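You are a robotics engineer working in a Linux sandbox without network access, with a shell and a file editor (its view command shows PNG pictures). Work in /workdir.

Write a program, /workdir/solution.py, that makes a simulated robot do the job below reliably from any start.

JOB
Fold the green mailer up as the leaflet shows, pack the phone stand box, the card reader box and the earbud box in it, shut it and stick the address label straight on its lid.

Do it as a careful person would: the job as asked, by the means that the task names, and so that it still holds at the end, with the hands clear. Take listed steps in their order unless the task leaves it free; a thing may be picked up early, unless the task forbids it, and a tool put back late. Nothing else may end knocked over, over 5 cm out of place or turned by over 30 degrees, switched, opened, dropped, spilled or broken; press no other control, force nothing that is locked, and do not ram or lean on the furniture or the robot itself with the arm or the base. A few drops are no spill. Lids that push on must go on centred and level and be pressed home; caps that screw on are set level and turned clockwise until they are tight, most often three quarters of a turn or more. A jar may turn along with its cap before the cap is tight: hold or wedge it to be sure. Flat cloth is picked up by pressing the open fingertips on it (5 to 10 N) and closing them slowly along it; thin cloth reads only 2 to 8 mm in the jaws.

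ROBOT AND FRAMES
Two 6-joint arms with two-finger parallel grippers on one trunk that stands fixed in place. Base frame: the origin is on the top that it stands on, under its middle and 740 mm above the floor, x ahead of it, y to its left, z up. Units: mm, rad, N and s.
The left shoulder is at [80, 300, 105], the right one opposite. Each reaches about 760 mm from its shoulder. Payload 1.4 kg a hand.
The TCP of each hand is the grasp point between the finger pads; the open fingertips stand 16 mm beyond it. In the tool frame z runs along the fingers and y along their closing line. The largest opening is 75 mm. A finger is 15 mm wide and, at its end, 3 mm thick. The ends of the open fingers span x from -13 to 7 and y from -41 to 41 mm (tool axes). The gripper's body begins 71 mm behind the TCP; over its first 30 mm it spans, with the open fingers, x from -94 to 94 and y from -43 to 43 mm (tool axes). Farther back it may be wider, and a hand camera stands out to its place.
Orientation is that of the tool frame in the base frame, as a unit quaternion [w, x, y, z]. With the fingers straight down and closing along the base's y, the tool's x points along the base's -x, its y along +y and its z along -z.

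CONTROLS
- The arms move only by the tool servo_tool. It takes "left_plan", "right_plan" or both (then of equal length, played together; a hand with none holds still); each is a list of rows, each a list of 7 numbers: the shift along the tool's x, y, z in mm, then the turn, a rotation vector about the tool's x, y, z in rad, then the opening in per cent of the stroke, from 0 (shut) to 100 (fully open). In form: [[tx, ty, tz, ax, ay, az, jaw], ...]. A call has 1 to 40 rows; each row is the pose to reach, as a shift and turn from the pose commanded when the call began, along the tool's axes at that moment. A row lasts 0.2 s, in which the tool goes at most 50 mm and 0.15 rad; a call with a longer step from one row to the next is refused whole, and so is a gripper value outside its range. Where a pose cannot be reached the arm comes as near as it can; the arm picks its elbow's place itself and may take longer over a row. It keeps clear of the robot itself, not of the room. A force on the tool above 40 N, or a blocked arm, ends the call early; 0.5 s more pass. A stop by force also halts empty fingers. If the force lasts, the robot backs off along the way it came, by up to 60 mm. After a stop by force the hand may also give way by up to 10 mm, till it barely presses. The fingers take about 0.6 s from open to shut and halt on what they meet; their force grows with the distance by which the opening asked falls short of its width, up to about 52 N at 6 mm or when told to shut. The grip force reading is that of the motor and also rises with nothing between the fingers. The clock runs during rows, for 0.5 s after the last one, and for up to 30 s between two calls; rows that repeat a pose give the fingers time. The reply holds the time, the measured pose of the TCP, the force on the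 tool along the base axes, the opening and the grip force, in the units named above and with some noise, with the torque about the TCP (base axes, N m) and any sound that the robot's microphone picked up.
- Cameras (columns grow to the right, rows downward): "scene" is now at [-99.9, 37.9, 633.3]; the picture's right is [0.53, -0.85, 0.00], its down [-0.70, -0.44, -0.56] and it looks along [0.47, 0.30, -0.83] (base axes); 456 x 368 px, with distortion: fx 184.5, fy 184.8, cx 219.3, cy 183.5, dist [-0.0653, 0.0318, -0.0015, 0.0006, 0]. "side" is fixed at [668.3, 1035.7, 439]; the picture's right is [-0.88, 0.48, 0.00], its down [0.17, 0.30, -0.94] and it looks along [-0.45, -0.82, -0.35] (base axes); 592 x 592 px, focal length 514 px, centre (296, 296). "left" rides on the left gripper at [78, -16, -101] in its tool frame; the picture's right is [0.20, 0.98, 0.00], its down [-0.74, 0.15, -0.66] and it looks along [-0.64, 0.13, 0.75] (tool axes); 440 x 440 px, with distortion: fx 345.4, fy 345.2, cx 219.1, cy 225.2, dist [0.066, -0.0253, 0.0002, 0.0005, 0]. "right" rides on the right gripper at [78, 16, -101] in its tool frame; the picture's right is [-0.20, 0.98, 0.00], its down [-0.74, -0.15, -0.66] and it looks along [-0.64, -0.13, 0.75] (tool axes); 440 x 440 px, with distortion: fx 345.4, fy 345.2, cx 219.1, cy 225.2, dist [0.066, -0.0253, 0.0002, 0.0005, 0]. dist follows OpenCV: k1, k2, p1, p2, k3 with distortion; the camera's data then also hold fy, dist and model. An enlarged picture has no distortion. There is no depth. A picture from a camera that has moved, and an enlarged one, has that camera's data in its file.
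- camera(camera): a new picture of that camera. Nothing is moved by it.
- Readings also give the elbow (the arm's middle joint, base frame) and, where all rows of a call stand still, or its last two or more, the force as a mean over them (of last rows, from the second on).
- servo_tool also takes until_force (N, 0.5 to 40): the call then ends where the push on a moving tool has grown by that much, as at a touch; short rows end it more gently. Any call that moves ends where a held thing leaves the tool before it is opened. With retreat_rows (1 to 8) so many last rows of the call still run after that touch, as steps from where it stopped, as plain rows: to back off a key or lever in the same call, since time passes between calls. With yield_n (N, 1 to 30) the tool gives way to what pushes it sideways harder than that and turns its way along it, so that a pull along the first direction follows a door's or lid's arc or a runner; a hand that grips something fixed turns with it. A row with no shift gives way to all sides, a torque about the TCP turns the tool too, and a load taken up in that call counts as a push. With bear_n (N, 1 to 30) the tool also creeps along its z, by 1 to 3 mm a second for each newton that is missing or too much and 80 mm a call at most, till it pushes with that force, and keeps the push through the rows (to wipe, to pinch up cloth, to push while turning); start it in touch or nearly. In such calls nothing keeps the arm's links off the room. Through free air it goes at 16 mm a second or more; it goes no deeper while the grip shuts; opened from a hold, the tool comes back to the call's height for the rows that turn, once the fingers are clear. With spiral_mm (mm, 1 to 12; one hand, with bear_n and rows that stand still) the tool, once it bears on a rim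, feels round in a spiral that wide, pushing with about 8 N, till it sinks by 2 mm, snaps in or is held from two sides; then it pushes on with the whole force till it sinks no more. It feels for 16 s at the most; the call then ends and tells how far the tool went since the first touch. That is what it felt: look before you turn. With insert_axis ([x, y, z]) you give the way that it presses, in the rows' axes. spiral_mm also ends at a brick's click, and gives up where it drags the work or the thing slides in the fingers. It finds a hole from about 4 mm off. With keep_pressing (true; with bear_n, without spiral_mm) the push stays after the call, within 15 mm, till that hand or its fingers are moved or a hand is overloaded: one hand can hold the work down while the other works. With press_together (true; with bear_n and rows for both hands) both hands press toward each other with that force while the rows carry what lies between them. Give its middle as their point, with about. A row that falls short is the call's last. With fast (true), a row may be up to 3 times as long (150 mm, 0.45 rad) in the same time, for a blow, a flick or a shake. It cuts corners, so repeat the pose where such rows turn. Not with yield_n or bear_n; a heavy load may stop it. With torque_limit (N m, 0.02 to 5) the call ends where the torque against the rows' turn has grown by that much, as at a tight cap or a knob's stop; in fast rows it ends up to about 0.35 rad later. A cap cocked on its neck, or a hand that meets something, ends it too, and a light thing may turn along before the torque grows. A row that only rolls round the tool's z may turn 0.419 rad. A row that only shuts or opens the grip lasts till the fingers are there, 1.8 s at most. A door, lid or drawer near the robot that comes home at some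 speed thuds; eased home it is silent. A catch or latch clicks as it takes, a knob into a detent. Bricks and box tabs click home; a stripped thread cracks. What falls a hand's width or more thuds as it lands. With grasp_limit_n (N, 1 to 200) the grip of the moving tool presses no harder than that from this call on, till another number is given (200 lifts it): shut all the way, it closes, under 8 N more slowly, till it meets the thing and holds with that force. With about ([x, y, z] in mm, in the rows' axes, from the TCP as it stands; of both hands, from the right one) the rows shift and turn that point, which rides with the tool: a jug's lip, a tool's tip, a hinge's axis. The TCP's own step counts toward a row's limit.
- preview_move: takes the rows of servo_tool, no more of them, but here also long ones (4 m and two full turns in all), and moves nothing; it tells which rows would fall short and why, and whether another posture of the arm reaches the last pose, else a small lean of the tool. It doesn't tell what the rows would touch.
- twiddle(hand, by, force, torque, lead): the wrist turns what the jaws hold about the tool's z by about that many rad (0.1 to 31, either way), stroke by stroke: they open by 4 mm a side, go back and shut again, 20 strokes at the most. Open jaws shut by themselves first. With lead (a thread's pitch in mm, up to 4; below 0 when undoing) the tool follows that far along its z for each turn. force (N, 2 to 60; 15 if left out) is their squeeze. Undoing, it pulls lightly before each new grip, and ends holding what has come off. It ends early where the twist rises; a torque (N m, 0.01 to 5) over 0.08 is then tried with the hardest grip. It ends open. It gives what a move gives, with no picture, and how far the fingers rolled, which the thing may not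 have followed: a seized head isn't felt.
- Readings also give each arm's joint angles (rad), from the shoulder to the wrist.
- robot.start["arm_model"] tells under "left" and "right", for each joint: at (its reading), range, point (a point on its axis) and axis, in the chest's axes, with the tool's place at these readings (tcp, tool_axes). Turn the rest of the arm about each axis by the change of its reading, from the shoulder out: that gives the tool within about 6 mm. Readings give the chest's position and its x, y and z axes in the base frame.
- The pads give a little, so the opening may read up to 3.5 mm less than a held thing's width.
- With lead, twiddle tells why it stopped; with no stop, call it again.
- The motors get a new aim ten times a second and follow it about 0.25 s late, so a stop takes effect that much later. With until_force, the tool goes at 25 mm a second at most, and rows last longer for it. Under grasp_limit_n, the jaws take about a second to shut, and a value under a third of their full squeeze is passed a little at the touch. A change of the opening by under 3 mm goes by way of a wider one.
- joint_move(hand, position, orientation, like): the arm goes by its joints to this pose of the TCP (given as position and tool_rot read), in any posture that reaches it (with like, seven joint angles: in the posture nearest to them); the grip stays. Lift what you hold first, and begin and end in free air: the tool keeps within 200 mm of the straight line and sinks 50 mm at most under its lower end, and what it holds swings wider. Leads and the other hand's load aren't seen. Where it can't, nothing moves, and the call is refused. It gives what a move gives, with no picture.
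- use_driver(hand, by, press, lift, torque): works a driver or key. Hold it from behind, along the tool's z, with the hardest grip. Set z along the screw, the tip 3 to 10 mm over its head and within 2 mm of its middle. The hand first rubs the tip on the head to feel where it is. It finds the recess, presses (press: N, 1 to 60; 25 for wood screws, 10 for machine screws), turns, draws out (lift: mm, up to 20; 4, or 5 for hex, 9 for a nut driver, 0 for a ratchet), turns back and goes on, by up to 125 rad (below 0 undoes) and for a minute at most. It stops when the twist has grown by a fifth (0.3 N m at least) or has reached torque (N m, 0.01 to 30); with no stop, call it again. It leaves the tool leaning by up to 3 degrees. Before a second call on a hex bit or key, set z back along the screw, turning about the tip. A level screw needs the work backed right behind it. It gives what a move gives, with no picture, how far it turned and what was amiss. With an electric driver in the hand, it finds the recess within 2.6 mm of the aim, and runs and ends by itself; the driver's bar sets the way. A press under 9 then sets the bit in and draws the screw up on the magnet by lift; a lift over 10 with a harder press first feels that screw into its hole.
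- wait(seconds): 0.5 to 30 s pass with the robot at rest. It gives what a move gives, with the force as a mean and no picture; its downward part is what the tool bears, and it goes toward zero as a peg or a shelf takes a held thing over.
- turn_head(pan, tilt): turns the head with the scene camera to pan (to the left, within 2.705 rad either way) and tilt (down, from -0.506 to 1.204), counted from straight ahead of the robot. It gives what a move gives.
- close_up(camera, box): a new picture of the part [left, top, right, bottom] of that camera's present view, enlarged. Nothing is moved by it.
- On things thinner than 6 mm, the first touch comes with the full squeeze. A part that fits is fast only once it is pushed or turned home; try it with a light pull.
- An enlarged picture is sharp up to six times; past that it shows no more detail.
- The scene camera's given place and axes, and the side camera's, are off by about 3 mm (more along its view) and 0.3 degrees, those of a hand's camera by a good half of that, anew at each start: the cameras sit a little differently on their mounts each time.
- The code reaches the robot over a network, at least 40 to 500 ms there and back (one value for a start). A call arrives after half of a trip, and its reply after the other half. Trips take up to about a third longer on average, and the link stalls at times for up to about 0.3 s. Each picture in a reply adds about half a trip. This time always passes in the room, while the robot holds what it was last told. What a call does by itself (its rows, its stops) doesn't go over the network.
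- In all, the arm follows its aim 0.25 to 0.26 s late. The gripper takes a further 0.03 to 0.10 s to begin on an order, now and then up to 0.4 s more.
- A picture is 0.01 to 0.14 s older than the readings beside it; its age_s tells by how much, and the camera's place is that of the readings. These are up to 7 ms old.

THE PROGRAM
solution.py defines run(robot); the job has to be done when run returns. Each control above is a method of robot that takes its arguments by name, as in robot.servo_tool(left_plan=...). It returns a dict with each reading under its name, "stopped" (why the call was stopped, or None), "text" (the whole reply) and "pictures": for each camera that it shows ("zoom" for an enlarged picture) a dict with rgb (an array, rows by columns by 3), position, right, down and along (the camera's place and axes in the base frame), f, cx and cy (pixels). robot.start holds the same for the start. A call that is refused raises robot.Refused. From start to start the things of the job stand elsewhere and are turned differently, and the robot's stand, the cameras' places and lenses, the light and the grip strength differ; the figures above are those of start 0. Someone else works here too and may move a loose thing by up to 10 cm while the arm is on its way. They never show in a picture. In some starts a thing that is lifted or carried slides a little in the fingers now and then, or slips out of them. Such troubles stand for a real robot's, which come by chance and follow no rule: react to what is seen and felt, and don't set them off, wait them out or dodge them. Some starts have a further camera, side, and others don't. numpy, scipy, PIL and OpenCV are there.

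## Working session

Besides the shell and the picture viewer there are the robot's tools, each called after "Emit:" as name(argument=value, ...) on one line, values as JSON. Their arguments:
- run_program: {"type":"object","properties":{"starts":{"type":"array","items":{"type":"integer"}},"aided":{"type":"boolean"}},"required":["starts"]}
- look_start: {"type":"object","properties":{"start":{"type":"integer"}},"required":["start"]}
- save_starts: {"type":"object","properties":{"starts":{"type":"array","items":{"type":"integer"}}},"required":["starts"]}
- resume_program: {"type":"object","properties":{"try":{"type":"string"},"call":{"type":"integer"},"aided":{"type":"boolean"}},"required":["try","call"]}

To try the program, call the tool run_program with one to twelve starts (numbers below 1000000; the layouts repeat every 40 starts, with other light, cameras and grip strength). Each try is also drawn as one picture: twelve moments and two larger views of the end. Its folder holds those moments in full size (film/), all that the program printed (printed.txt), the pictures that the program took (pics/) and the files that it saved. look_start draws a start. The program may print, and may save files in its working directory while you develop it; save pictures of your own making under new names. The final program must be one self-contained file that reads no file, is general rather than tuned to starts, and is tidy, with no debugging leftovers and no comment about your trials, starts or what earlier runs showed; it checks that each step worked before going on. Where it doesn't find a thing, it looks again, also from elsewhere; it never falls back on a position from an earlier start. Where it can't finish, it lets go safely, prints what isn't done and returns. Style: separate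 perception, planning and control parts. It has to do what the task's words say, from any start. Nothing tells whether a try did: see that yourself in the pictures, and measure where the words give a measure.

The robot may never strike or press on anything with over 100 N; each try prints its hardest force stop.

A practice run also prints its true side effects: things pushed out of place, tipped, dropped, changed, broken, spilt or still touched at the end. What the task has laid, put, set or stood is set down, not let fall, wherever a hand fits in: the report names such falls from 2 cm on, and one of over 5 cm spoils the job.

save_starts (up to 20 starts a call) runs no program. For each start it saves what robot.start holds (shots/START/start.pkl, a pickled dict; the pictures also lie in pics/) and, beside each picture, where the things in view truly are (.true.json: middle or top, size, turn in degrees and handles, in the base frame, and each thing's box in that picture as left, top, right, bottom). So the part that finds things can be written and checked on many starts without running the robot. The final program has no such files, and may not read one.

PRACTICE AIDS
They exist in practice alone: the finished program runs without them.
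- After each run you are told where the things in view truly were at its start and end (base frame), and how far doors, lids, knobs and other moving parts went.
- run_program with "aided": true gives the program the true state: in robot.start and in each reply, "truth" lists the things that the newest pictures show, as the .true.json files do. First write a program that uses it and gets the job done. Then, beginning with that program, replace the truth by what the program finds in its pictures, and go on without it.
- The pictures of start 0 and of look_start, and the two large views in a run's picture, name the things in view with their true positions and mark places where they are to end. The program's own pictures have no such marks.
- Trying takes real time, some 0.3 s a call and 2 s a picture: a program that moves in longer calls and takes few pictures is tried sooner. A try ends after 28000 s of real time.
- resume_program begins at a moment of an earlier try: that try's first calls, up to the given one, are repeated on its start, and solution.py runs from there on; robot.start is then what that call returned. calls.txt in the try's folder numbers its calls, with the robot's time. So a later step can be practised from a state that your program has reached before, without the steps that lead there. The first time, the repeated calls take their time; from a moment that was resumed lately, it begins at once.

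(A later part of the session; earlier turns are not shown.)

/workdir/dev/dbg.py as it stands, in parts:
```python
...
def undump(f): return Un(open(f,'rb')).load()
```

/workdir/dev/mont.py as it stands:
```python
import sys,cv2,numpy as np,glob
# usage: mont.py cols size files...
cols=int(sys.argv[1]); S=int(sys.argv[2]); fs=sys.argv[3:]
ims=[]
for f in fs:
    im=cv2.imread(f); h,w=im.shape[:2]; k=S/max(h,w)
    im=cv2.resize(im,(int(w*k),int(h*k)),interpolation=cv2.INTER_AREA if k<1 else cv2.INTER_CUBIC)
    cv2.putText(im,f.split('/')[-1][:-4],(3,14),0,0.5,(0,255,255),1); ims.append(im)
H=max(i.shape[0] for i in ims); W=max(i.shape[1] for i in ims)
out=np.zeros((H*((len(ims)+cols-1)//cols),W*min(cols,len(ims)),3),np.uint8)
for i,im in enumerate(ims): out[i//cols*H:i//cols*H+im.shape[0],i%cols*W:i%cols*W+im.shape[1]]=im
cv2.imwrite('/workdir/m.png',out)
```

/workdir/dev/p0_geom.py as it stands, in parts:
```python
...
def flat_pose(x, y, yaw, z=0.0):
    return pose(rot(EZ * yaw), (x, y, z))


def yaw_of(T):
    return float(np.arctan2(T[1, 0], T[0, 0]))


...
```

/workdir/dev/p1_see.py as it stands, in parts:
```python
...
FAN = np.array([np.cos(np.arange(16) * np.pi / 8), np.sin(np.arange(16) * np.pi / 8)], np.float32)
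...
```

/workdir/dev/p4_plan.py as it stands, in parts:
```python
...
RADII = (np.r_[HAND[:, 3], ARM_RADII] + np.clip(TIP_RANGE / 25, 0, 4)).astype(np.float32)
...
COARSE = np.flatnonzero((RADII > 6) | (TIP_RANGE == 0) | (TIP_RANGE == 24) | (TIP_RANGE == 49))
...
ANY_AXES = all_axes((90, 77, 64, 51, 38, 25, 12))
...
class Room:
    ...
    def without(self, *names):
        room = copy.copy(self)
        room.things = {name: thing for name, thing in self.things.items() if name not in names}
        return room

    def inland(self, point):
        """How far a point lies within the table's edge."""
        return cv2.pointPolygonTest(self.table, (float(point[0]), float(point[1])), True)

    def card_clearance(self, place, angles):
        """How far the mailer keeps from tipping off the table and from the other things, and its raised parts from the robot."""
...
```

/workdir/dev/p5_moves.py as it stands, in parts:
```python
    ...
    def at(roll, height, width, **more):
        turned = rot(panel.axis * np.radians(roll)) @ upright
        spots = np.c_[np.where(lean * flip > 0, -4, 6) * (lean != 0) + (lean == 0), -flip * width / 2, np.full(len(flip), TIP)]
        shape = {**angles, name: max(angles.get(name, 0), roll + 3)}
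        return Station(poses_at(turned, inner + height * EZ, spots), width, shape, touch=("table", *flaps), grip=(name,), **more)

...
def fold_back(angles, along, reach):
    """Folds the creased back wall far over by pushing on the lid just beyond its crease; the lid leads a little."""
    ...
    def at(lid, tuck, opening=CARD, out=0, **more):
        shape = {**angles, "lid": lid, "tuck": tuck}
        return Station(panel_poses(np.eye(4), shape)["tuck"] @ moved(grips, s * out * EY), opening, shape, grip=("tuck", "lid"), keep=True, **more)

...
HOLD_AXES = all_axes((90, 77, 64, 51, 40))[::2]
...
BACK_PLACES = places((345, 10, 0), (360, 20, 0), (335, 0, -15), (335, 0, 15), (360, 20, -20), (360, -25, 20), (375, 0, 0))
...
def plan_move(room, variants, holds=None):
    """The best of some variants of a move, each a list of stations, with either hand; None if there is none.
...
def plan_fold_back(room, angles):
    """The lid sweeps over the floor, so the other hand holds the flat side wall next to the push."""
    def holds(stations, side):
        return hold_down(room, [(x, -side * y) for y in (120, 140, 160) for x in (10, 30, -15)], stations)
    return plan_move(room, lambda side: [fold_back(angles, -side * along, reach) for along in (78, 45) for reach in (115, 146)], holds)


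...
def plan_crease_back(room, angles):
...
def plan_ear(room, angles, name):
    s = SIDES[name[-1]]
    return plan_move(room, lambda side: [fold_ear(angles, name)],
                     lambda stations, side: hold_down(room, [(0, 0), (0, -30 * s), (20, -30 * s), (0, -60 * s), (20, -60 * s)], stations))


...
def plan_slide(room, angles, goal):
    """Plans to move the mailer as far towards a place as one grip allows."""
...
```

```bash
cd /workdir; awk '/DONE crease/{f=1} f' runs/058_start25/log.txt | cut -c1-170 | grep -v '^    '
```

```text
DONE crease call 234 t=470 [353.  27.] -23 front=90 back=44 fe+=-25 inner+=23 fe-=-25 inner-=22
PLAN left 1.4 b-14 d12 -> b-16 d25 hold [  11. -140.]b68 d51
  feel 0.6
  near [-132  -45   50] e [0 0 0] f0 l0.0 w0.2 g43 [-1  1  1] M[0 1] y1 t0 
   [-127  -44   56] e [-1  1  0] f0 l0.4 w0.2 g44 [-1  1 -5] M[0 1] y1 t0 
   [-113  -44   68] e [ 0  1 -1] f0 l0.6 w0.2 g44 [-1  0 -4] M[0 1] y1 t0 back=55
   [-98 -44  76] e [-1  1 -3] f0 l1.9 w0.2 g44 [-3  0 -4] M[0 1] y1 t0 back=67
   [-78 -43  82] e [ 0  2 -2] f2 l0.2 w0.2 g44 [-1  0 -5] M[0 1] y1 t0 back=80
   [-59 -44  84] e [ 0  1 -2] f2 l-0.2 w0.2 g43 [-6  2  3] M[0 1] y1 t0 back=93
   [-38 -45  88] e [3 0 5] f2 l-0.5 w0.2 g44 [-2  0 -2] M[0 1] y1 t0 back=106 lid=2
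   [-25 -45  79] e [-1  0  1] f2 l0.9 w0.2 g44 [-6  3  2] M[0 1] y1 t0 back=117 lid=2
   [ -9 -45  69] e [0 0 0] f2 l0.0 w0.2 g43 [-4  2  3] M[0 1] y1 t0 back=130 lid=2
   [  2 -45  58] e [-1  0  2] f2 l2.1 w0.2 g44 [-9  2  4] M[1 1] y-0 t0 back=138 lid=8 be-=-4
   [ 13 -44  53] e [2 1 7] f4 l4.8 w0.2 g44 [-10   3   6] M[11  2] y-3 t0 back=141 lid=11 be-=-9
   [ 13 -44  52] e [3 1 6] f7 l3.7 w0.2 g44 [-6 -1  3] M[11  2] y-3 t0 back=142 lid=10 be-=-12
   [ 14 -44  51] e [3 1 5] f10 l2.3 w0.2 g43 [-6  2  6] M[11  2] y-3 t0 back=143 lid=9 be-=-14
   [ 14 -44  51] e [4 1 5] f12 l2.2 w0.2 g44 [-2  1  5] M[11  2] y-3 t0 back=144 lid=9 be-=-16
   [ 14 -45  50] e [3 0 4] f14 l2.2 w0.2 g43 [-2  0  5] M[11  2] y-3 t0 back=144 lid=8 be-=-18
DONE back call 263 t=560 [362.  26.] -26 front=90 back=84 fe+=-25 inner+=23 fe-=-25 be-=-7 inner-=22
PLAN right 2.1 b126 d38 -> b90 d51 hold [-0. 29.]b-90 d51
  feel -1.0
   [  89 -139   16] e [ 1  1 -2] f0 l1.2 w0.0 g44 [ 6  0 -2] M[ 2 -1] y-0 t0 be+=-7
   [  71 -145   17] e [ 1  2 -1] f1 l1.5 w0.0 g44 [ 7  0 -1] M[ 2 -1] y-0 t0 be+=-7 fe-=-5
   [  51 -146   16] e [ 1 -1 -2] f1 l1.1 w0.0 g44 [ 6  1 -1] M[ 2 -1] y-0 t0 be+=-7 fe-=16
   [  37 -137   19] e [2 3 1] f2 l-0.4 w0.0 g44 [ 6  2 -1] M[ 2 -1] y-0 t0 be+=-7 fe-=41
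   [  25 -125   18] e [3 2 0] f2 l-0.3 w0.0 g44 [5 1 0] M[ 2 -1] y-0 t0 be+=-7 fe-=63
   [  16 -109   18] e [1 1 0] f2 l-1.0 w0.0 g44 [ 0 -1  0] M[ 2 -1] y-0 t0 be+=-7 fe-=85
   [ 10 -95  15] e [-5 -4 -2] f1 l5.2 w0.0 g44 [ 2  2 -1] M[ 2 -1] y-0 t0 be+=-7 fe-=100
   [ 24 -74  19] e [3 1 1] f4 l-2.4 w0.0 g44 [-3 -4  1] M[ 2 -1] y-0 t0 front=86 be+=-7 fe-=130
   [ 35 -57  21] e [2 5 4] f3 l-4.4 w0.0 g44 [-3 -4  0] M[ 2 -1] y-0 t0 front=84 be+=-7 fe-=153
   [ 36 -61  18] e [2 1 0] f1 l-2.4 w0.0 g44 [-1 -2  1] M[ 2 -1] y-0 t0 front=84 be+=-7 fe-=151
   [ 34 -63  17] e [ 0 -1 -1] f0 l-0.0 w0.0 g44 [-2 -2  0] M[ 2 -1] y-0 t0 front=84 be+=-7 fe-=149
   [ 33 -63  16] e [ 0 -1 -2] f0 l-0.0 w0.0 g44 [-1 -1  1] M[ 2 -1] y-0 t0 front=84 be+=-7 fe-=148
DONE front ear- call 288 t=628 [362.  26.] -26 front=84 back=84 fe+=-25 be+=-7 inner+=23 fe-=87 be-=-7 inner-=22
PLAN right 0.1 b90 d78 -> b90 d78 
  astride [ 62 -27  28] e [ 0 -2  0] f0 l0.0 w30.8 g0 [-1 -4  0] M[ 1 -1] y-0 t0 
  grip [ 62 -25  28] e [1 0 0] f0 l0.0 w2.0 g57 [0 0 2] M[3 0] y-0 t0 front=90
  slide [ 32 -39  29] e [-30 -14   1] f0 l0.0 w2.0 g56 [3 8 1] M[-33 -43] y25 t0 front=90
PLAN right 1.5 b68 d51 -> b90 d38 hold [-0. 29.]b-98 d64
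  feel -1.1
   [ -74 -147   12] e [ 4 -2 -3] f0 l-3.3 w0.1 g43 [-4 -2 -2] M[ 2 -1] y-0 t0 be-=5
   [ -61 -148   15] e [ 1 -1 -4] f0 l0.1 w0.1 g43 [-5  1 -1] M[ 2 -1] y-0 t0 be-=18
   [ -50 -144   17] e [-4  0 -4] f0 l4.4 w0.1 g44 [-5 -2 -1] M[ 2 -1] y-0 t0 be-=28
   [ -33 -134   22] e [-2  0 -1] f2 l1.8 w0.1 g44 [-4 -2 -1] M[ 2 -1] y-0 t0 be-=50
   [ -22 -118   25] e [0 2 1] f3 l-1.4 w0.1 g44 [-2 -2  0] M[ 2 -1] y-0 t0 be-=72
   [ -20 -102   25] e [-2  1  0] f2 l-1.4 w0.1 g44 [-3 -2 -1] M[ 2 -1] y-0 t0 be-=91
   [-20 -88  25] e [-1  0  0] f1 l-0.2 w0.1 g43 [ 0  0 -2] M[ 2 -1] y-0 t0 be-=109
   [-23 -74  23] e [ 2 -1 -1] f1 l1.9 w0.1 g43 [-3 -1 -1] M[ 1 -1] y-0 t0 be-=126
   [-35 -63  22] e [0 0 0] f2 l-0.4 w0.1 g44 [5 1 0] M[ 1 -1] y-0 t0 back=78 be-=149
   [-35 -62  23] e [-1  1  1] f2 l-0.4 w0.1 g43 [ 2  0 -1] M[ 1 -1] y-0 t0 back=77 be-=150
DONE back ear- call 322 t=700 [309.  -1.] 0 front=90 back=77 fe+=-25 be+=-7 inner+=23 fe-=87 be-=89 inner-=21
PLAN left 2.0 b-131 d64 -> b-65 d64 hold [  0. -29.]b68 d51
  feel -0.1
   [ 89 138  16] e [ 1 -1 -2] f0 l1.8 w0.2 g44 [ 6  0 -1] M[3 2] y-0 t0 fe+=-20
   [ 71 146  17] e [ 2  0 -1] f1 l1.7 w0.2 g44 [-6 -1  1] M[3 2] y-0 t0 fe+=-3
   [ 51 146  17] e [ 0  0 -1] f2 l0.4 w0.2 g44 [ 7  1 -2] M[3 2] y-0 t0 fe+=22
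   [ 38 141  18] e [1 0 0] f2 l1.3 w0.2 g43 [7 0 0] M[3 2] y-0 t0 fe+=43
   [ 23 128  16] e [ 0  0 -1] f2 l-0.0 w0.2 g44 [ 6  1 -1] M[3 2] y-0 t0 fe+=66
   [  9 114  17] e [-7  2  0] f2 l1.7 w0.2 g44 [3 1 0] M[3 2] y-0 t0 front=88 fe+=86
   [ 5 91 20] e [-9 -3  2] f4 l-0.3 w0.2 g44 [1 0 1] M[3 2] y-0 t0 front=85 fe+=82
   [10 73 18] e [-11  -4   0] f4 l3.6 w0.2 g44 [-8  3  2] M[5 1] y-1 t0 front=86 fe+=101
   [25 56 20] e [-8 -6  2] f5 l4.1 w0.2 g44 [-10   1   3] M[10  1] y-4 t0 front=83 fe+=118
   [30 53 25] e [ -3 -10   7] f7 l-2.5 w0.2 g44 [-9 -2  3] M[10  1] y-5 t0 front=78 fe+=122
   [31 51 25] e [ -2 -11   7] f6 l-3.9 w0.2 g44 [-3 -3  4] M[10  1] y-5 t0 front=77 fe+=123
   [32 51 26] e [ -1 -11   8] f4 l-4.7 w0.2 g43 [-10  -1   1] M[10  1] y-5 t0 front=76 fe+=124
   [32 51 25] e [ -1 -11   8] f2 l-4.7 w0.2 g44 [-6 -2  3] M[10  2] y-5 t0 front=75 fe+=124
DONE front ear+ call 348 t=758 [317.   1.] -5 front=78 back=77 fe+=59 be+=-7 inner+=23 fe-=86 be-=89 inner-=21
PLAN left 1.3 b-54 d38 -> b-90 d38 hold [ -0. -29.]b98 d64
  feel -0.4
   [-80 147  11] e [-1  1 -4] f0 l1.9 w0.2 g44 [-3 -3  1] M[ 1 -1] y-0 t0 
   [-63 149  15] e [-1  1 -3] f1 l2.1 w0.2 g44 [-3 -2  0] M[ 1 -1] y-0 t0 be+=8
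   [-48 143  21] e [-2  0 -1] f2 l1.6 w0.2 g44 [-5  1 -1] M[ 1 -1] y-0 t0 be+=29
   [-33 132  24] e [-1 -1 -1] f3 l-0.1 w0.2 g44 [-5  2  1] M[ 1 -1] y-0 t0 be+=49
   [-18 120  27] e [5 1 0] f3 l-1.0 w0.2 g44 [-3  1 -1] M[ 1 -1] y-0 t0 be+=70
   [-22 101  28] e [-2 -2  0] f3 l-2.1 w0.2 g44 [5 1 0] M[ 1 -1] y-0 t0 be+=91
   [-17  87  26] e [ 4  0 -1] f1 l1.4 w0.2 g44 [-3 -1  0] M[ 1 -1] y-0 t0 be+=108
   [-30  72  27] e [-2 -1  1] f2 l-1.7 w0.2 g44 [4 0 0] M[ 1 -1] y-0 t0 back=73 be+=131
   [-37  62  23] e [ 1  0 -1] f1 l0.1 w0.2 g43 [ 5  1 -1] M[ 1 -1] y-0 t0 back=73 be+=148
   [-36  62  24] e [2 0 0] f1 l0.1 w0.2 g44 [ 3  1 -1] M[ 1 -1] y-0 t0 back=73 be+=147
DONE back ear+ call 369 t=801 [317.   1.] -5 front=78 back=73 fe+=59 be+=87 inner+=23 fe-=86 be-=89 inner-=21
PLAN right 0.6 b131 d64 -> b90 d51 hold [ 0. 19.]b-98 d64
   see left False 28/84 err [-1  1] 0.0
  feel -1.0
  near [  -1 -250   12] e [1 1 0] f0 l0.0 w0.1 g43 [3 0 0] M[ 1 -1] y-0 t0 
   [  -3 -239   13] e [-1  0  0] f3 l-0.1 w0.1 g43 [ 1 -5  0] M[ 1 -1] y-0 t0 inner-=22
   [  -1 -228   28] e [ 0 -1  1] f3 l0.4 w0.1 g43 [ 3 -2  1] M[ 1 -1] y-0 t0 top-=4 inner-=31
   [   0 -207   44] e [ 0 -2  0] f3 l2.2 w0.1 g43 [ 3 -2  0] M[ 1 -1] y-0 t0 outer-=4 top-=9 inner-=42
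   [   0 -186   52] e [ 0 -1 -1] f5 l1.7 w0.1 g43 [ 0 -1  3] M[ 1 -1] y-0 t0 outer-=15 top-=11 inner-=44
   [   1 -166   61] e [ 1 -1 -2] f6 l0.5 w0.1 g43 [ 2 -4 -2] M[ 1 -1] y-0 t0 outer-=38 top-=6 inner-=32
   [   0 -139   77] e [ 0  0 -2] f6 l-0.7 w0.1 g43 [ 1 -3 -2] M[ 1 -1] y-0 t0 outer-=62 top-=5 inner-=29
   [  -2 -108   84] e [-2 -2 -2] f6 l-0.4 w0.1 g43 [-3 -3  0] M[ 1 -1] y-0 t0 outer-=84 top-=4 inner-=28
   [ -2 -82  76] e [ -2 -10  -2] f6 l-1.6 w0.1 g43 [ -1 -14  12] M[ 1 -1] y-0 t0 fe-=145 be-=129 outer-=99 top-=15 inner-=36
   [ -2 -81  77] e [-2 -9 -2] f4 l-1.3 w0.1 g43 [  1 -14  12] M[ 1 -1] y-0 t0 front=75 fe-=144 be-=130 outer-=100 top-=15 inner-=36
   [ -2 -81  76] e [-2 -9 -3] f3 l-1.3 w0.1 g43 [  1 -14  11] M[ 1 -1] y-0 t0 front=71 back=68 fe-=132 be-=125 outer-=100 top-=15 inner-=36
DONE curl- call 397 t=848 [317.   0.] -5 front=74 back=68 fe+=59 be+=87 inner+=23 fe-=87 be-=89 outer-=55 top-=4 inner-=23
PLAN left 0.6 b-90 d38 -> b-90 d38 hold [ 24. -44.]b144 d77
   see right False 32/92 err [-1  0] 0.2
  feel 0.1
  near [  0 238  10] e [0 0 0] f0 l0.0 w0.2 g44 [ 3  3 -1] M[1 0] y-0 t0 
   [ -2 224  13] e [-2 -2  3] f3 l-3.1 w0.2 g44 [ 3  3 -2] M[1 0] y-0 t0 inner+=24
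   [ -2 213  32] e [-2 -3  2] f3 l-3.5 w0.2 g44 [ 2  2 -4] M[1 0] y-0 t0 outer+=4 top+=4 inner+=32
   [ -3 203  47] e [-3 -1  1] f1 l-1.0 w0.2 g44 [ 4  4 -2] M[1 0] y-0 t0 outer+=9 top+=6 inner+=37
   [  0 186  50] e [ 0  2 -3] f1 l2.4 w0.2 g44 [ 5  5 -2] M[1 0] y-0 t0 outer+=14 top+=10 inner+=47
   [  0 168  59] e [ 0  2 -4] f2 l1.6 w0.2 g44 [ 5  4 -1] M[1 0] y-0 t0 fe+=64 outer+=35 top+=8 inner+=38
   [  0 138  76] e [ 0  0 -3] f4 l-1.8 w0.2 g44 [5 4 1] M[1 0] y-0 t0 fe+=79 outer+=61 top+=7 inner+=36
   [ -1 107  84] e [-1  0 -2] f2 l-1.4 w0.2 g44 [5 2 0] M[1 0] y-0 t0 fe+=87 outer+=84 top+=4 inner+=31
   [-2 75 79] e [-2  3  0] f1 l-0.2 w0.2 g44 [5 4 4] M[1 0] y-0 t0 fe+=140 be+=127 outer+=101 top+=14 inner+=44
   [-2 74 79] e [-2  2  0] f1 l-0.2 w0.2 g44 [3 3 3] M[ 1 -1] y-0 t0 front=68 fe+=133 be+=128 outer+=102 top+=11 inner+=43
   see scene False 117/301 err [0 1] -0.2
DONE curl+ call 423 t=898 [318.   0.] -5 front=74 back=68 fe+=78 be+=87 outer+=55 inner+=26 fe-=87 be-=89 outer-=55 top-=4 inner-=23
PLAN right 0.1 b90 d78 -> b90 d78 
  astride [73 -3 29] e [ 0 -3  1] f0 l0.0 w42.0 g0 [2 2 0] M[ 1 -1] y-0 t0 back=65
  grip [65  1 27] e [ 4  1 -1] f0 l0.0 w2.3 g57 [2 0 0] M[5 2] y-0 t0 front=90 fe+=87 outer+=51
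  slide [24 38 27] e [-37  38  -1] f0 l0.0 w2.0 g58 [-2 -5  2] M[-29  64] y-24 t1 front=91 fe+=89 outer+=87
   see right False 10/67 err [13 26] 0.0
PLAN right 0.1 b90 d78 -> b90 d78 
  astride [63 -3 30] e [ 1 -3  2] f0 l0.0 w30.2 g0 [0 0 2] M[ 2 -1] y0 t0 
  grip [64  0 30] e [3 0 2] f0 l0.0 w1.9 g57 [0 2 4] M[ 3 -1] y0 t0 
  slide [64 10 33] e [ 2 10  5] f0 l0.0 w1.9 g57 [ -1 -12   8] M[6 8] y1 t3 outer+=75
   see right False 28/89 err [ 9 22] 0.0
PLAN right 0.1 b90 d78 -> b90 d78 
  astride [60  2 27] e [-2  2 -1] f0 l0.0 w30.2 g0 [-1 -1  3] M[ 1 -2] y0 t0 
  grip [59  5 26] e [-2  5 -2] f0 l0.0 w2.0 g57 [-1 -3  1] M[ 0 -1] y-1 t0 
  slide [59 22 27] e [-3 22 -1] f0 l0.0 w2.0 g56 [-1 -8  0] M[ 1 17] y0 t1 outer+=83
   see right False 18/81 err [13 27] 1.0
PLAN right 0.1 b90 d78 -> b90 d78 
  astride [60  1 29] e [-1  1  1] f0 l0.0 w30.1 g0 [-1 -1  2] M[ 2 -1] y-0 t0 
  grip [62  3 28] e [0 3 0] f0 l0.0 w1.8 g57 [-2 -8  0] M[1 0] y-0 t0 
  slide [62 10 32] e [ 0 10  4] f0 l0.0 w2.1 g57 [  0 -12   9] M[5 4] y2 t4 outer+=72
   see right False 17/77 err [ 9 22] 0.0
PLAN right 0.1 b90 d78 -> b90 d78 
  astride [59  5 28] e [-2  5  0] f0 l0.0 w30.0 g0 [0 0 2] M[ 1 -6] y-0 t1 
  grip [59  8 28] e [-2  8  0] f0 l0.0 w1.7 g57 [-2 -7  1] M[ 0 -7] y-0 t1 
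  slide [59 17 26] e [-3 17 -2] f0 l0.0 w1.7 g58 [-1 -9 -2] M[0 4] y-0 t1 outer+=76
move_mailer: the mailer did not follow
PLAN right 0.1 b90 d78 -> b90 d78 
  astride [61  1 29] e [0 1 1] f0 l0.0 w30.3 g0 [-1 -1  2] M[1 0] y0 t0 
  grip [62  4 28] e [1 4 0] f0 l0.0 w1.7 g57 [-1  2  4] M[1 0] y0 t0 
  slide [61 23 26] e [ 0 23 -2] f0 l0.0 w1.7 g58 [-1 -8  1] M[ 3 20] y0 t0 
DONE turn- call 501 t=990 [291.  70.] -30 front=90 back=69 fe+=87 be+=87 outer+=57 inner+=25 fe-=87 be-=89 outer-=51 top-=4 inner-=23
PLAN left 0.1 b90 d78 -> b90 d78 
  astride [60  1 30] e [-2  1  2] f0 l0.0 w29.9 g0 [-1  0  2] M[ 2 -1] y-1 t0 
  grip [63  1 29] e [2 1 1] f0 l0.0 w2.1 g57 [ 3 -2  4] M[1 0] y-1 t0 
  slide [  22 -106   29] e [ -39 -106    1] f0 l0.0 w1.8 g57 [ 6 -3  4] M[ 56 -53] y-28 t0 back=72
PLAN left 2.1 b90 d35 -> b0 d90 hold [-1. 20.]b-131 d64
  feel -0.6
  near [  14 -176   99] e [ 0  0 -1] f0 l0.0 w37.2 g0 [2 1 1] M[-1  2] y1 t0 
   [  16 -161  103] e [ 2 -1  0] f0 l1.0 w37.2 g0 [ 1 -2 -1] M[-1  2] y1 t0 
   [  17 -116  109] e [3 1 0] f1 l-0.8 w54.6 g0 [ 1 -3 -1] M[-1  2] y1 t0 outer-=74 top-=5 inner-=25
   [ 17 -79  93] e [ 3 -1 -2] f1 l-1.2 w64.6 g0 [-2 -1  1] M[-1  2] y1 t0 fe-=90 be-=91 outer-=90 top-=12 inner-=40
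   [ 16 -57  70] e [2 0 1] f0 l1.3 w64.6 g0 [ 1 -4  0] M[-1  2] y1 t0 fe-=90 be-=95 outer-=90 top-=41 inner-=55
   [ 15 -54  56] e [1 3 4] f1 l4.9 w55.2 g1 [ 1 -3  2] M[-1  2] y1 t0 fe-=90 be-=94 outer-=90 top-=39 inner-=73
   [ 15 -60  46] e [1 2 7] f3 l6.4 w44.5 g7 [-4 -6 15] M[-1  2] y1 t0 fe-=100 be-=93 outer-=91 top-=28 inner-=97
lock_side: stopped in row 1 (left hand): the held thing left the tool; the commanded pose is now the measured one
Traceback (most recent call last):
  File "solution.py", line 2136, in follow
  File "solution.py", line 2118, in step
  File "solution.py", line 2033, in check
<run_path>.Trouble: stopped in row 1 (left hand): the held thing left the tool; the commanded pose is now the measured one
```

```bash
cd /workdir; awk '{d=$2-p; p=$2; n[$4]++; t[$4]+=d} END{for(k in n) print k,n[k],t[k]}' runs/058_start25/calls.txt; ls runs/058_start25/pics | wc -l; sed -n 235,290p runs/058_start25/calls.txt | cut -c1-100 | tr '\n' ';'; ls -l --time-style=+%T runs/058_start25/ck* | awk '{print $6,$7}' | sort | sed 's/runs.058_start25.//' | tr '\n' ' '; python3 mont.py 1 1400 runs/058_start25/film.png 2>/dev/null || python3 dev/mont.py 1 1400 runs/058_start25/film.png
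```

```text
camera 77 7
wait 27 118.1
servo_tool 365 877.3
close_up 59 43.1
turn_head 10 22.8
280
235 504.7 s servo_tool;236 513.4 s servo_tool;237 515.0 s servo_tool;238 515.1 s camera;239 517.6 s servo_tool;240 518.9 s servo_tool;241 520.1 s servo_tool;242 520.2 s camera;243 521.6 s servo_tool;244 522.5 s servo_tool;245 523.5 s servo_tool;246 524.5 s servo_tool;247 525.5 s servo_tool;248 526.5 s servo_tool;249 527.9 s servo_tool;250 528.9 s servo_tool;251 529.9 s servo_tool;252 530.9 s servo_tool;253 532.1 s servo_tool;254 532.9 s servo_tool;255 533.7 s servo_tool;256 534.6 s servo_tool;257 550.2 s wait;258 553.7 s servo_tool;259 554.9 s servo_tool;260 555.0 s camera;261 555.6 s close_up;262 558.4 s close_up;263 559.6 s wait;264 571.6 s servo_tool;265 580.3 s servo_tool;266 588.7 s servo_tool;267 593.6 s servo_tool;268 593.6 s camera;269 596.1 s servo_tool;270 597.1 s servo_tool;271 598.1 s servo_tool;272 599.1 s servo_tool;273 600.1 s servo_tool;274 601.9 s servo_tool;275 603.9 s servo_tool;276 605.7 s servo_tool;277 606.9 s servo_tool;278 607.9 s servo_tool;279 609.3 s servo_tool;280 610.3 s servo_tool;281 611.1 s servo_tool;282 621.8 s wait;283 625.0 s servo_tool;284 626.0 s servo_tool;285 626.1 s camera;286 626.4 s close_up;287 626.8 s close_up;288 628.0 s wait;289 639.2 s servo_tool;290 644.5 s servo_tool;00:42:23 ck_survey_71.7.pkl 00:43:29 ck_park_phon_117.5.pkl 00:44:09 ck_park_card_143.8.pkl 00:44:56 ck_park_earb_177.7.pkl 00:47:08 ck_pf_235.0.pkl 00:48:22 ck_slide_265.0.pkl 00:51:02 ck_pi-_332.7.pkl 00:52:14 ck_pi+_364.5.pkl 00:54:14 ck_bend_408.5.pkl 00:57:23 ck_crease_469.9.pkl 00:59:41 ck_back_559.6.pkl 01:01:42 ck_front_ear-_628.0.pkl 01:04:20 ck_back_ear-_700.4.pkl 01:05:50 ck_front_ear+_757.8.pkl 01:07:30 ck_back_ear+_801.0.pkl 01:08:53 ck_curl-_847.9.pkl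 01:10:40 ck_curl+_897.9.pkl 01:14:57 ck_turn-_990.1.pkl 
```

View /workdir/runs/058_start25/film.png

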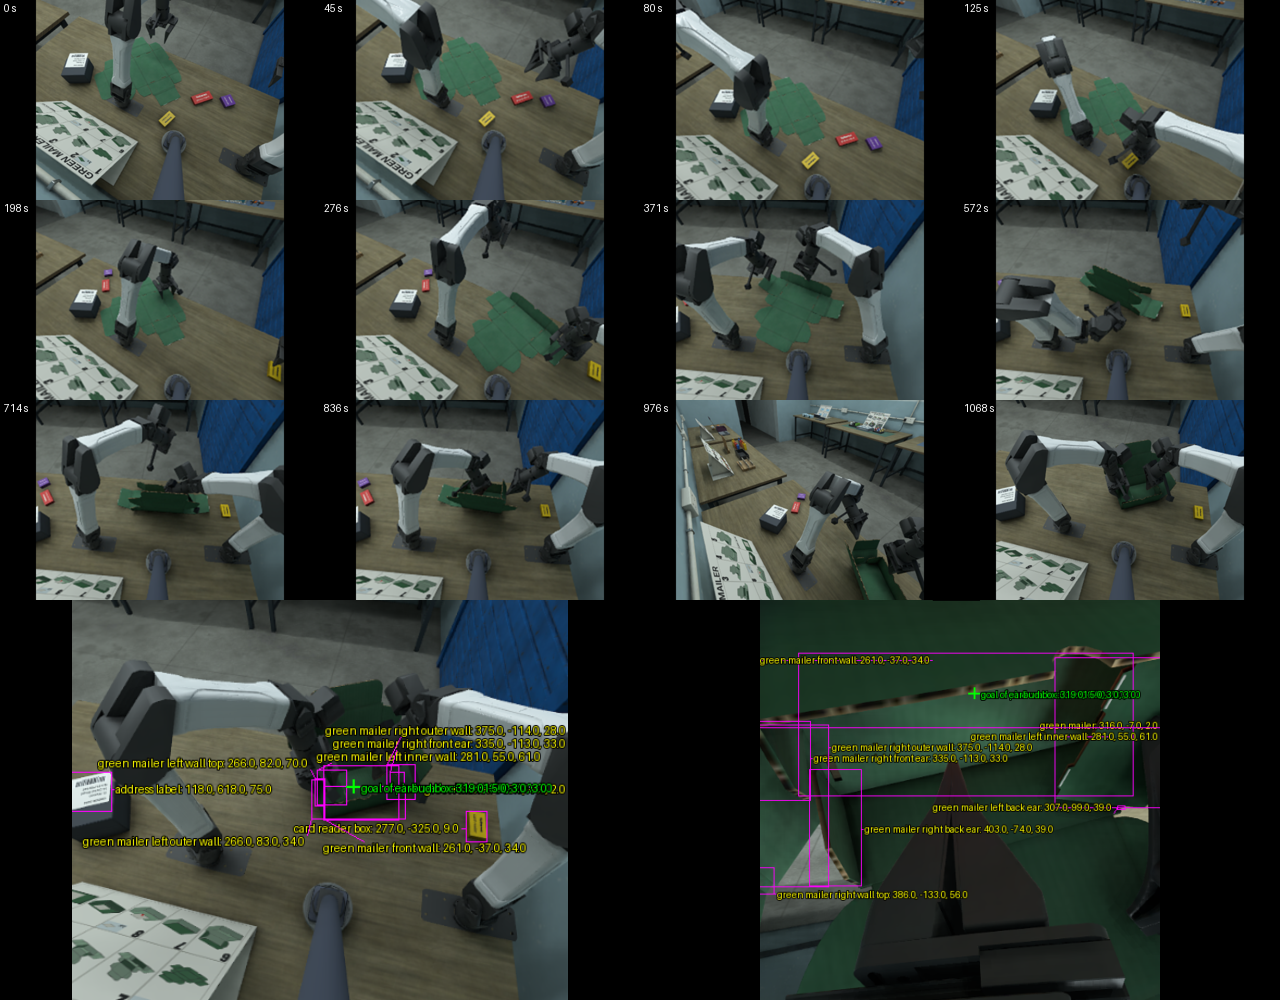

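```bash
cd /workdir; echo == 18; awk '/DONE pf/{f=1} f' runs/058_start18/log.txt | cut -c1-150 | head -12; grep -n servo runs/058_start18/calls.txt | tail -3; echo == 9; awk '/DONE park earb/{f=1} f' runs/058_start9/log.txt | cut -c1-150 | grep -v '^    [a-z~^]' | head -32; echo == 23;  awk '/DONE crease/{f=1} f' runs/058_start23/log.txt | cut -c1-200 | head -12; echo == 0; awk '/DONE park earb/{f=1} f' runs/058_start0/log.txt | cut -c1-150 | head -14
```

```text
== 18
DONE pf call 108 t=202 [269. 167.] 14 front=54
PLAN left 0.2 b-90 d66 -> b-90 d66 
  astride [81 27 23] e [-2  2  1] f0 l0.0 w62.9 g0 [-1 -1  3] M[1 0] y0 t0 
move_mailer: stopped in row 12 (left hand): the held thing left the tool; the commanded pose is now the measured one
PLAN left 0.2 b-90 d66 -> b-90 d66 
  astride [80 28 22] e [-4  3  0] f0 l0.0 w62.4 g0 [0 1 1] M[2 1] y0 t0 
  grip [57 26 29] e [-4  1  1] f0 l0.0 w1.9 g51 [ 4 -1  5] M[-4  0] y0 t0 front=88
  slide [ 126 -179   30] e [  64 -204    2] f0 l0.0 w1.9 g51 [-4  5  0] M[  62 -164] y-33 t0 front=89
PLAN right 0.1 b90 d78 -> b90 d78 
  astride [ 86 -30  21] e [ 1 -5 -1] f0 l0.0 w65.5 g0 [0 1 1] M[0 3] y-0 t0 
  grip [ 61 -27  30] e [ 0 -2  2] f0 l0.0 w2.3 g48 [1 1 5] M[-1  3] y-0 t0 front=89
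  slide [ 73 -26  30] e [11 -1  2] f0 l0.0 w2.3 g48 [-6 -5  3] M[9 4] y-0 t0 front=88
163:163 293.5 s servo_tool
164:164 294.9 s servo_tool
165:165 296.5 s servo_tool
== 9
DONE park earb call 103 t=209 [294. 206.] -13 
PLAN left 0.4 b0 d90 -> b0 d35 
  near [ 94 -51  15] e [0 0 1] f0 l0.0 w74.5 g0 [ 6 -1  1] M[2 0] y1 t0 
  feel 1.7
  down [ 92 -52   4] e [-2 -1  1] f0 l3.4 w0.1 g4 [ 1  0 15] M[ 4 -1] y1 t0 
lift: the front flap did not stay up
PLAN left 0.4 b0 d90 -> b0 d35 
  near [ 95 -51  13] e [ 0  0 -1] f0 l0.0 w75.1 g0 [ 3 -1  1] M[2 0] y1 t0 
  feel 1.8
  down [ 95 -52   4] e [ 1 -1  1] f0 l3.7 w14.0 g4 [ 2 -2 14] M[2 0] y1 t0 
lift: the front flap did not stay up
PLAN left 0.4 b0 d90 -> b0 d35 
  near [ 94 -51  13] e [ 0  0 -1] f0 l0.0 w74.3 g0 [-3  2  0] M[3 1] y0 t0 
  feel 1.1
  down [ 94 -53   3] e [ 0 -2  0] f0 l3.7 w5.9 g5 [ 2 -2 17] M[3 1] y0 t0 
lift: the front flap did not stay up
PLAN left 0.4 b0 d90 -> b0 d35 
  near [ 95 -51  13] e [ 1  0 -1] f0 l0.0 w74.8 g0 [-5  3 -1] M[2 1] y0 t0 
  feel 0.9
  down [ 93 -53   3] e [-1 -2  0] f0 l3.4 w21.9 g4 [ 0 -2 17] M[4 0] y0 t0 
lift: the front flap did not stay up
Traceback (most recent call last):
  File "solution.py", line 2670, in do
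  File "solution.py", line 2416, in attempt
  File "solution.py", line 2507, in lift
<run_path>.Trouble: the front flap did not stay up
== 23
DONE crease call 224 t=460 [345.  24.] -19 front=90 back=44 fe+=-26 inner+=22 fe-=-26 inner-=30
PLAN right 1.1 b29 d12 -> b31 d25 hold [-14. 140.]b-67 d51
stand_back: right hand out of reach, approached as far as the arm can: row 1 (row 1: the arm would meet the robot's body; short by 9.0 mm and 0.07 rad)
PLAN right 1.1 b29 d12 -> b31 d25 hold [-14. 140.]b-67 d51
stand_back: right hand out of reach, approached as far as the arm can: row 11 (row 11: the arm would meet the other arm; short by 8.0 mm and 0.035 rad)
Traceback (most recent call last):
  File "solution.py", line 2083, in prepare
    self.travel(self.legs_aside(plan.hand, [self.passage(hold)]) + [hold, work], self.legs_aside(idle, [self.passage(work)]) + [work, hold])
    ~~~~~~~~~~~^^^^^^^^^^^^^^^^^^^^^^^^^^^^^^^^^^^^^^^^^^^^^^^^^^^^^^^^^^^^^^^^^^^^^^^^^^^^^^^^^^^^^^^^^^^^^^^^^^^^^^^^^^^^^^^^^^^^^^^^^^^^^
  File "solution.py", line 2054, in travel
    self.check(self.arms.play(way, grasp_limit_n=200))
    ~~~~~~~~~~^^^^^^^^^^^^^^^^^^^^^^^^^^^^^^^^^^^^^^^^
== 0
DONE park earb call 78 t=162 [306. 335.] -17 
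PLAN left 0.4 b0 d90 -> b0 d35 
  near [93 27 14] e [-1  1  0] f0 l0.0 w72.6 g0 [4 2 1] M[ 0 -2] y-0 t0 
  feel -0.9
  down [95 26  3] e [1 0 0] f0 l4.1 w69.8 g5 [-2 -1 18] M[ 0 -2] y-0 t0 front=4
  down [94 26 -1] e [ 0  0 -4] f0 l-0.5 w68.5 g3 [ 1  3 21] M[ 0 -2] y-0 t0 
  down [97 26  0] e [ 2  0 -3] f0 l1.4 w66.5 g13 [ 2  3 19] M[ 0 -2] y-0 t0 
  down [67 25 12] e [-27  -1   9] f0 l50.7 w18.7 g0 [-1 -1  4] M[-4 -2] y-0 t0 front=10
lift: the front flap did not stay up
PLAN left 0.4 b0 d90 -> b0 d35 
  near [93 51 14] e [-1  0  0] f0 l0.0 w74.6 g0 [-5 -3 -1] M[-1 -1] y-0 t0 
  feel -0.6
  down [95 50  2] e [ 1 -1 -1] f0 l3.9 w68.6 g10 [ 4  3 16] M[ 0 -1] y-0 t0 front=14
  down [77 52 27] e [-18   1  24] f0 l54.2 w59.8 g9 [ 3  0 11] M[-4 -1] y-0 t0 front=63
```

View /workdir/runs/058_start23/film.png

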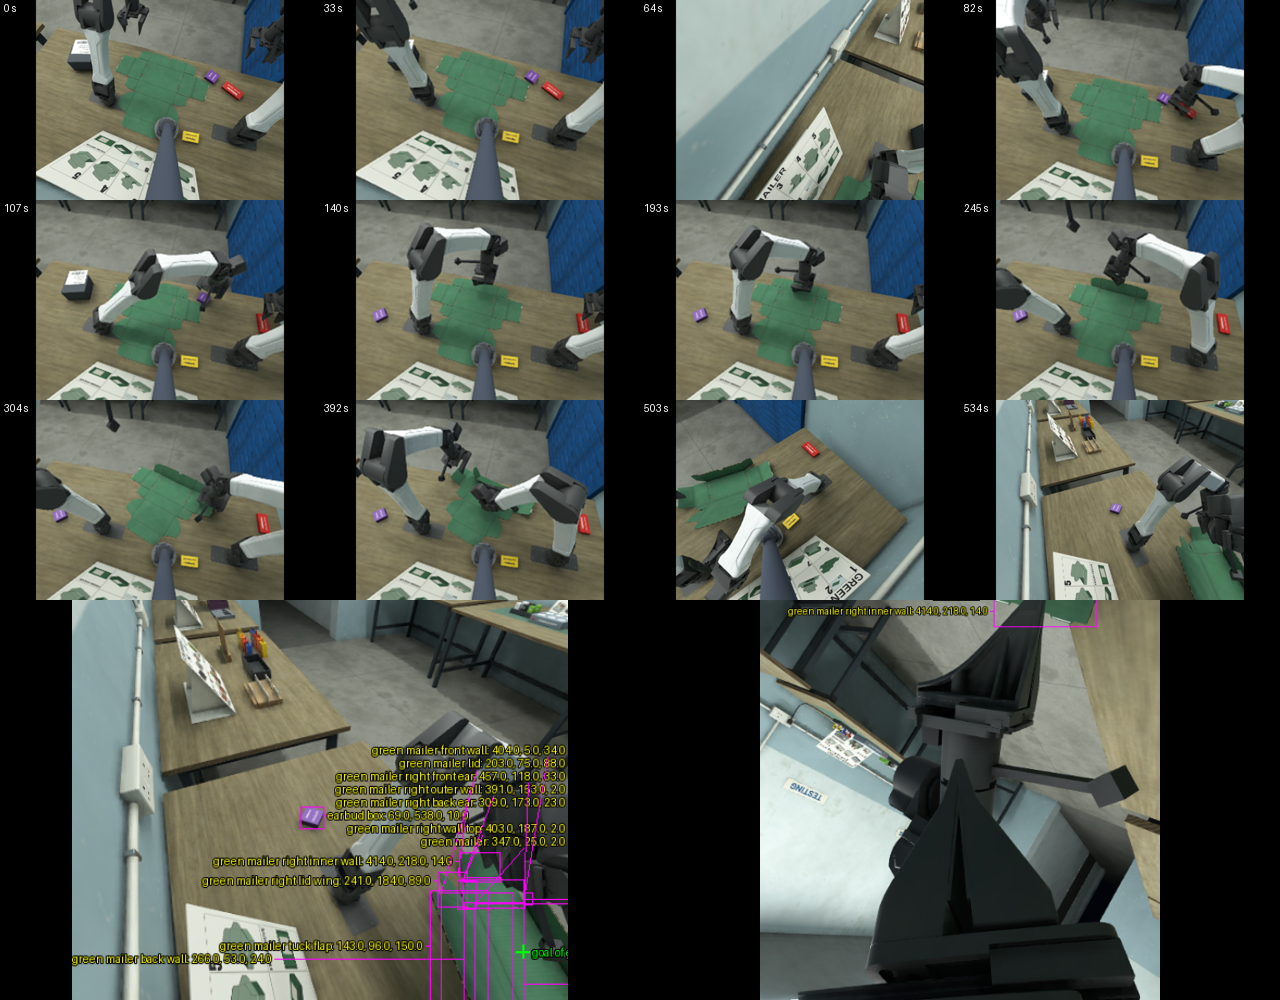

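```bash
cd /workdir/dev; cat dbg.py | head -60; cat > t52.py <<'E'
from lib2 import *
def ck(run,tag): return undump(sorted(glob.glob(f'/workdir/runs/{run}/ck_{tag}*'))[-1])[0]
if __name__=='__main__':
  for s in (18,0,23,9,21,25):
    c=ck(f'058_start{s}','survey'); print(s,list(c.room.things),list(c.room.fixtures),[round(c.room.inland((x,y))) for x,y in ((355,20),(355,160),(355,-140))])
  c=ck('058_start21','crease'); r=c.room
  for P in [r.place]+BACK_PLACES:
    t=time.time(); p=plan_fold_back(r.at(P),c.angles); print(np.round(P[:2,3]),round(np.degrees(yaw_of(P))),'%.0f'%r.card_clearance(P,c.angles),p and (p.hand,round(p.cost,1)),'%.1fs'%(time.time()-t),flush=True)
E
export MALLOC_TRIM_THRESHOLD_=1000000000 MALLOC_MMAP_THRESHOLD_=1000000000; python3 t52.py
```

```text
import pickle, json, glob, time
np.set_printoptions(precision=2, suppress=True, linewidth=200)
def draw(view,camera,poses,k=1):
    im=(255*(view.rgb[:,:,::-1]/255.)**0.7).astype(np.uint8).copy()
    if k!=1: im=cv2.resize(im,None,fx=k,fy=k,interpolation=cv2.INTER_CUBIC)
    for n,T in poses.items():
        z=CARD if apply(inv(T),camera[:3,3])[2]>1.5 else 0
        for a,b in PANELS[n].cuts:
            P=np.linspace([*a,z],[*b,z],max(2,int(np.linalg.norm(a-b)/2))); P=apply(T,P)
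            hid=CARD_SHAPE.hides(poses,camera[:3,3],P,np.array([n]*len(P)))
            for (u,v),hd in zip((view.project(P,camera)+0.5)*k-0.5,hid):
                if not hd and 0<=u<im.shape[1]-1 and 0<=v<im.shape[0]-1: im[int(round(v)),int(round(u))]=(0,0,255)
    return im
def true_place(truth):
    T={t['name'].replace('green mailer ',''):t for t in truth}; m=T['green mailer']
    ref={'front wall':(HALF_X,0),'back wall':(-HALF_X,0),'left outer wall':(0,-HALF_Y),'right outer wall':(0,HALF_Y)}
    A=[(0,0)];B=[m['centre'][:2]]
    for k,v in ref.items():
        if k in T: A.append(v);B.append(T[k]['pivot'][:2])
    y0=np.radians(m['yaw']-90); A=np.array(A,float);B=np.array(B,float)
    if len(A)>2:
        a=A-A.mean(0);b=B-B.mean(0); y=np.arctan2((a[:,0]*b[:,1]-a[:,1]*b[:,0]).sum(),(a*b).sum()); y0+=np.clip(wrap(y-y0),-.009,.009)
    R=rot(EZ*y0); t=B.mean(0)-R[:2,:2]@A.mean(0); return pose(R,[*t,0])
def montage(ims,cols,f='/workdir/m.png'):
    H=max(i.shape[0] for i in ims); W=max(i.shape[1] for i in ims)
    out=np.zeros((H*((len(ims)+cols-1)//cols),W*min(cols,len(ims)),3),np.uint8)
    for i,im in enumerate(ims): out[i//cols*H:i//cols*H+im.shape[0],i%cols*W:i%cols*W+im.shape[1]]=im
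    cv2.imwrite(f,out)
class Pk(pickle.Pickler):
    def persistent_id(s,o): return o.__name__ if isinstance(o,type) and globals().get(o.__name__) is o and o.__module__==Pk.__module__ else None
class Un(pickle.Unpickler):
    def persistent_load(s,n): return globals()[n]
def dump(o,f):
    with open(f,'wb') as h: Pk(h).dump(o)
def undump(f): return Un(open(f,'rb')).load()
18 ['phone stand box', 'card reader box', 'earbud box', 'feeder', 'label'] ['back wall', 'end wall', 'other end wall', 'leaflet'] [53, 53, 53]
0 ['phone stand box', 'card reader box', 'earbud box', 'feeder', 'label'] ['back wall', 'end wall', 'other end wall', 'leaflet'] [109, 109, 109]
23 ['phone stand box', 'card reader box', 'earbud box'] ['back wall', 'end wall', 'other end wall', 'leaflet'] [53, 53, 53]
9 ['phone stand box', 'card reader box', 'earbud box', 'feeder', 'label'] ['back wall', 'end wall', 'other end wall', 'leaflet'] [53, 53, 51]
21 ['phone stand box', 'card reader box', 'earbud box', 'feeder', 'label'] ['back wall', 'end wall', 'other end wall', 'leaflet'] [53, 53, 53]
25 ['phone stand box', 'card reader box', 'earbud box', 'feeder', 'label'] ['back wall', 'end wall', 'other end wall', 'leaflet'] [101, 101, 101]
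[348.  19.] -21 25 None 0.9s
[345.  10.] 0 25 None 0.8s
[360.  20.] 0 25 ('left', np.float64(1.5)) 10.5s
[335.   0.] -15 25 None 0.8s
[335.   0.] 15 25 None 0.8s
[360.  20.] -20 25 None 0.9s
[360. -25.] 20 25 None 0.8s
[375.   0.] 0 13 None 0.8s
```

```bash
cd /workdir/dev; cat > t53.py <<'E'
from t52 import *
c=ck('058_start21','crease'); r0=c.room.without(*c.room.things); r0.caution=12
A={**c.angles,'back':42}
for yaw in eval(sys.argv[1]):
  o=''
  for x in (280,310,340,370):
    for y in (-120,-60,0,60,120):
      P=flat_pose(x,y,np.radians(yaw)); r=r0.at(P)
      if min(r.card_clearance(P,{**A,'back':b}) for b in (42,60))<3: o+='  xx '; continue
      p=plan_move(r,lambda side:[fold_back(A,al,re) for al in (78,-78,30,-30) for re in (115,146)])
      o+=' %s%.1f'%(p.hand[0],p.cost) if p else '  -- '
    o+=' |'
  print('%4d'%yaw,o,flush=True)
E
export MALLOC_TRIM_THRESHOLD_=1000000000 MALLOC_MMAP_THRESHOLD_=1000000000; (timeout 280 python3 t53.py "(0,-20,-40,-60)" > /tmp/a.txt &  timeout 280 python3 t53.py "(-80,-100,-30,-50)" >/tmp/b.txt; wait); cat /tmp/a.txt /tmp/b.txt
```

```text
   0   xx   --   --   --   xx  |  --   --   --   --   --  | l0.8  --   --   --  r0.8 | l0.6 l0.8  --  r0.8 r0.6 |
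 -20   --   --   --   --   xx  |  --   --   --   --   --  | l0.8  --   --   --   --  | l0.7 l0.7 l0.7  --   --  |
 -40   xx   --   --   --   --  | l0.8  --   --   --   --  | l0.6  --   --   --   --  | l0.6 l0.8  --   --   --  |
 -60   xx   --   --   --   xx  | l1.1  --   --   --   --  | l0.9 l0.9 l0.9  --   --  | l0.6 l0.7 l0.7 l0.7 l1.0 |
 -80  l0.6 l0.6  xx  l0.8  xx  | l0.6 l0.6 l0.6 l1.0  --  | l0.6 l0.6 l0.6 l0.9  --  |  xx   xx   xx   xx   xx  |
-100  l0.5 l0.6  xx   --   --  | l0.5 l0.6 l1.0  --   --  | l0.5 l0.6 l1.1  --   --  |  xx   xx   xx   xx   xx  |
 -30   --   --   --   --   xx  |  --   --   --   --   --  | l0.6 l0.7  --   --   --  | l0.6 l0.7 l0.8  --   --  |
 -50   xx   --   --   --   xx  |  --   --   --   --   --  | l0.7  --   --   --   --  | l0.7  --  l1.1 l1.1 l1.0 |
```

```bash
cd /workdir/dev; cat > t54.py <<'E'
from t52 import *
import cProfile,pstats
c=ck('058_start25','back_ear-'); r=c.room; A=c.angles
pr=cProfile.Profile(); pr.enable()
t=time.time(); p=plan_ear(r,A,'front ear+'); print(time.time()-t,p.cost)
c=ck('058_start25','crease'); r=c.room; A=c.angles
t=time.time(); p=plan_fold_back(r,A); print(time.time()-t,p.cost)
t=time.time(); p=plan_slide(r,A,BACK_PLACES[0]); print(time.time()-t,p.cost)
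c=ck('058_start25','bend'); r=c.room; A=c.angles
t=time.time(); p=plan_crease_back(r,A); print(time.time()-t,p.cost)
pr.disable(); pstats.Stats(pr).sort_stats('tottime').print_stats(12); print(len(RADII),len(COARSE),len(ANY_AXES),len(HOLD_AXES),FAN.shape)
E
export MALLOC_TRIM_THRESHOLD_=1000000000 MALLOC_MMAP_THRESHOLD_=1000000000; python3 t54.py | cut -c1-130; head -30 p0_geom.py; cat b.sh
```

```text
3.9037721157073975 2.0214391309031248
10.6983163356781 1.3628499580130755
0.3089783191680908 0.11637884000297334
1.0881574153900146 1.04251705774853
         709202 function calls (709169 primitive calls) in 16.047 seconds

   Ordered by: internal time
   List reduced from 330 to 12 due to restriction <12>

   ncalls  tottime  percall  cumtime  percall filename:lineno(function)
      125   11.176    0.089   13.975    0.112 p4_plan:106(clearance)
    21635    2.049    0.000    2.049    0.000 {method 'reduce' of 'numpy.ufunc' objects}
     2855    1.035    0.000    2.355    0.001 p4_plan:25(clearance)
     5192    0.200    0.000    0.200    0.000 {Rodrigues}
      125    0.132    0.001    0.503    0.004 p4_plan:145(own_clearance)
      190    0.115    0.001    0.276    0.001 p4_plan:83(arm_balls)
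      301    0.055    0.000    0.150    0.000 p2_arm:78(solve)
       20    0.054    0.003   15.327    0.766 p4_plan:281(chain)
        2    0.046    0.023    0.046    0.023 {method 'load' of '_pickle.Unpickler' objects}


135 71 2020 520 (2, 16)
import copy

import cv2
import numpy as np
from scipy.spatial.transform import Rotation

HANDS = ("left", "right")
EX, EY, EZ = np.eye(3)


# ----------------------------------------------------------------------------
# Geometry
# ----------------------------------------------------------------------------

def unit(v):
    v = np.asarray(v, float)
    return v / np.linalg.norm(v, axis=-1, keepdims=True)


def dot(a, b):
    return (a * b).sum(-1)


def rot(vector):
    """Rotation matrix of a rotation vector."""
    return cv2.Rodrigues(np.asarray(vector, float))[0]


def rotvec(R):
    return Rotation.from_matrix(R).as_rotvec()
cd /workdir; cat dev/p0_geom.py dev/p1_see.py dev/p2_arm.py dev/p7_eyes.py dev/p4_plan.py dev/p5_moves.py dev/p3_ctl.py dev/p6_work.py dev/p8_job.py dev/dbg.py dev/x.py dev/e.py > solution.py; python3 -m py_compile solution.py
```

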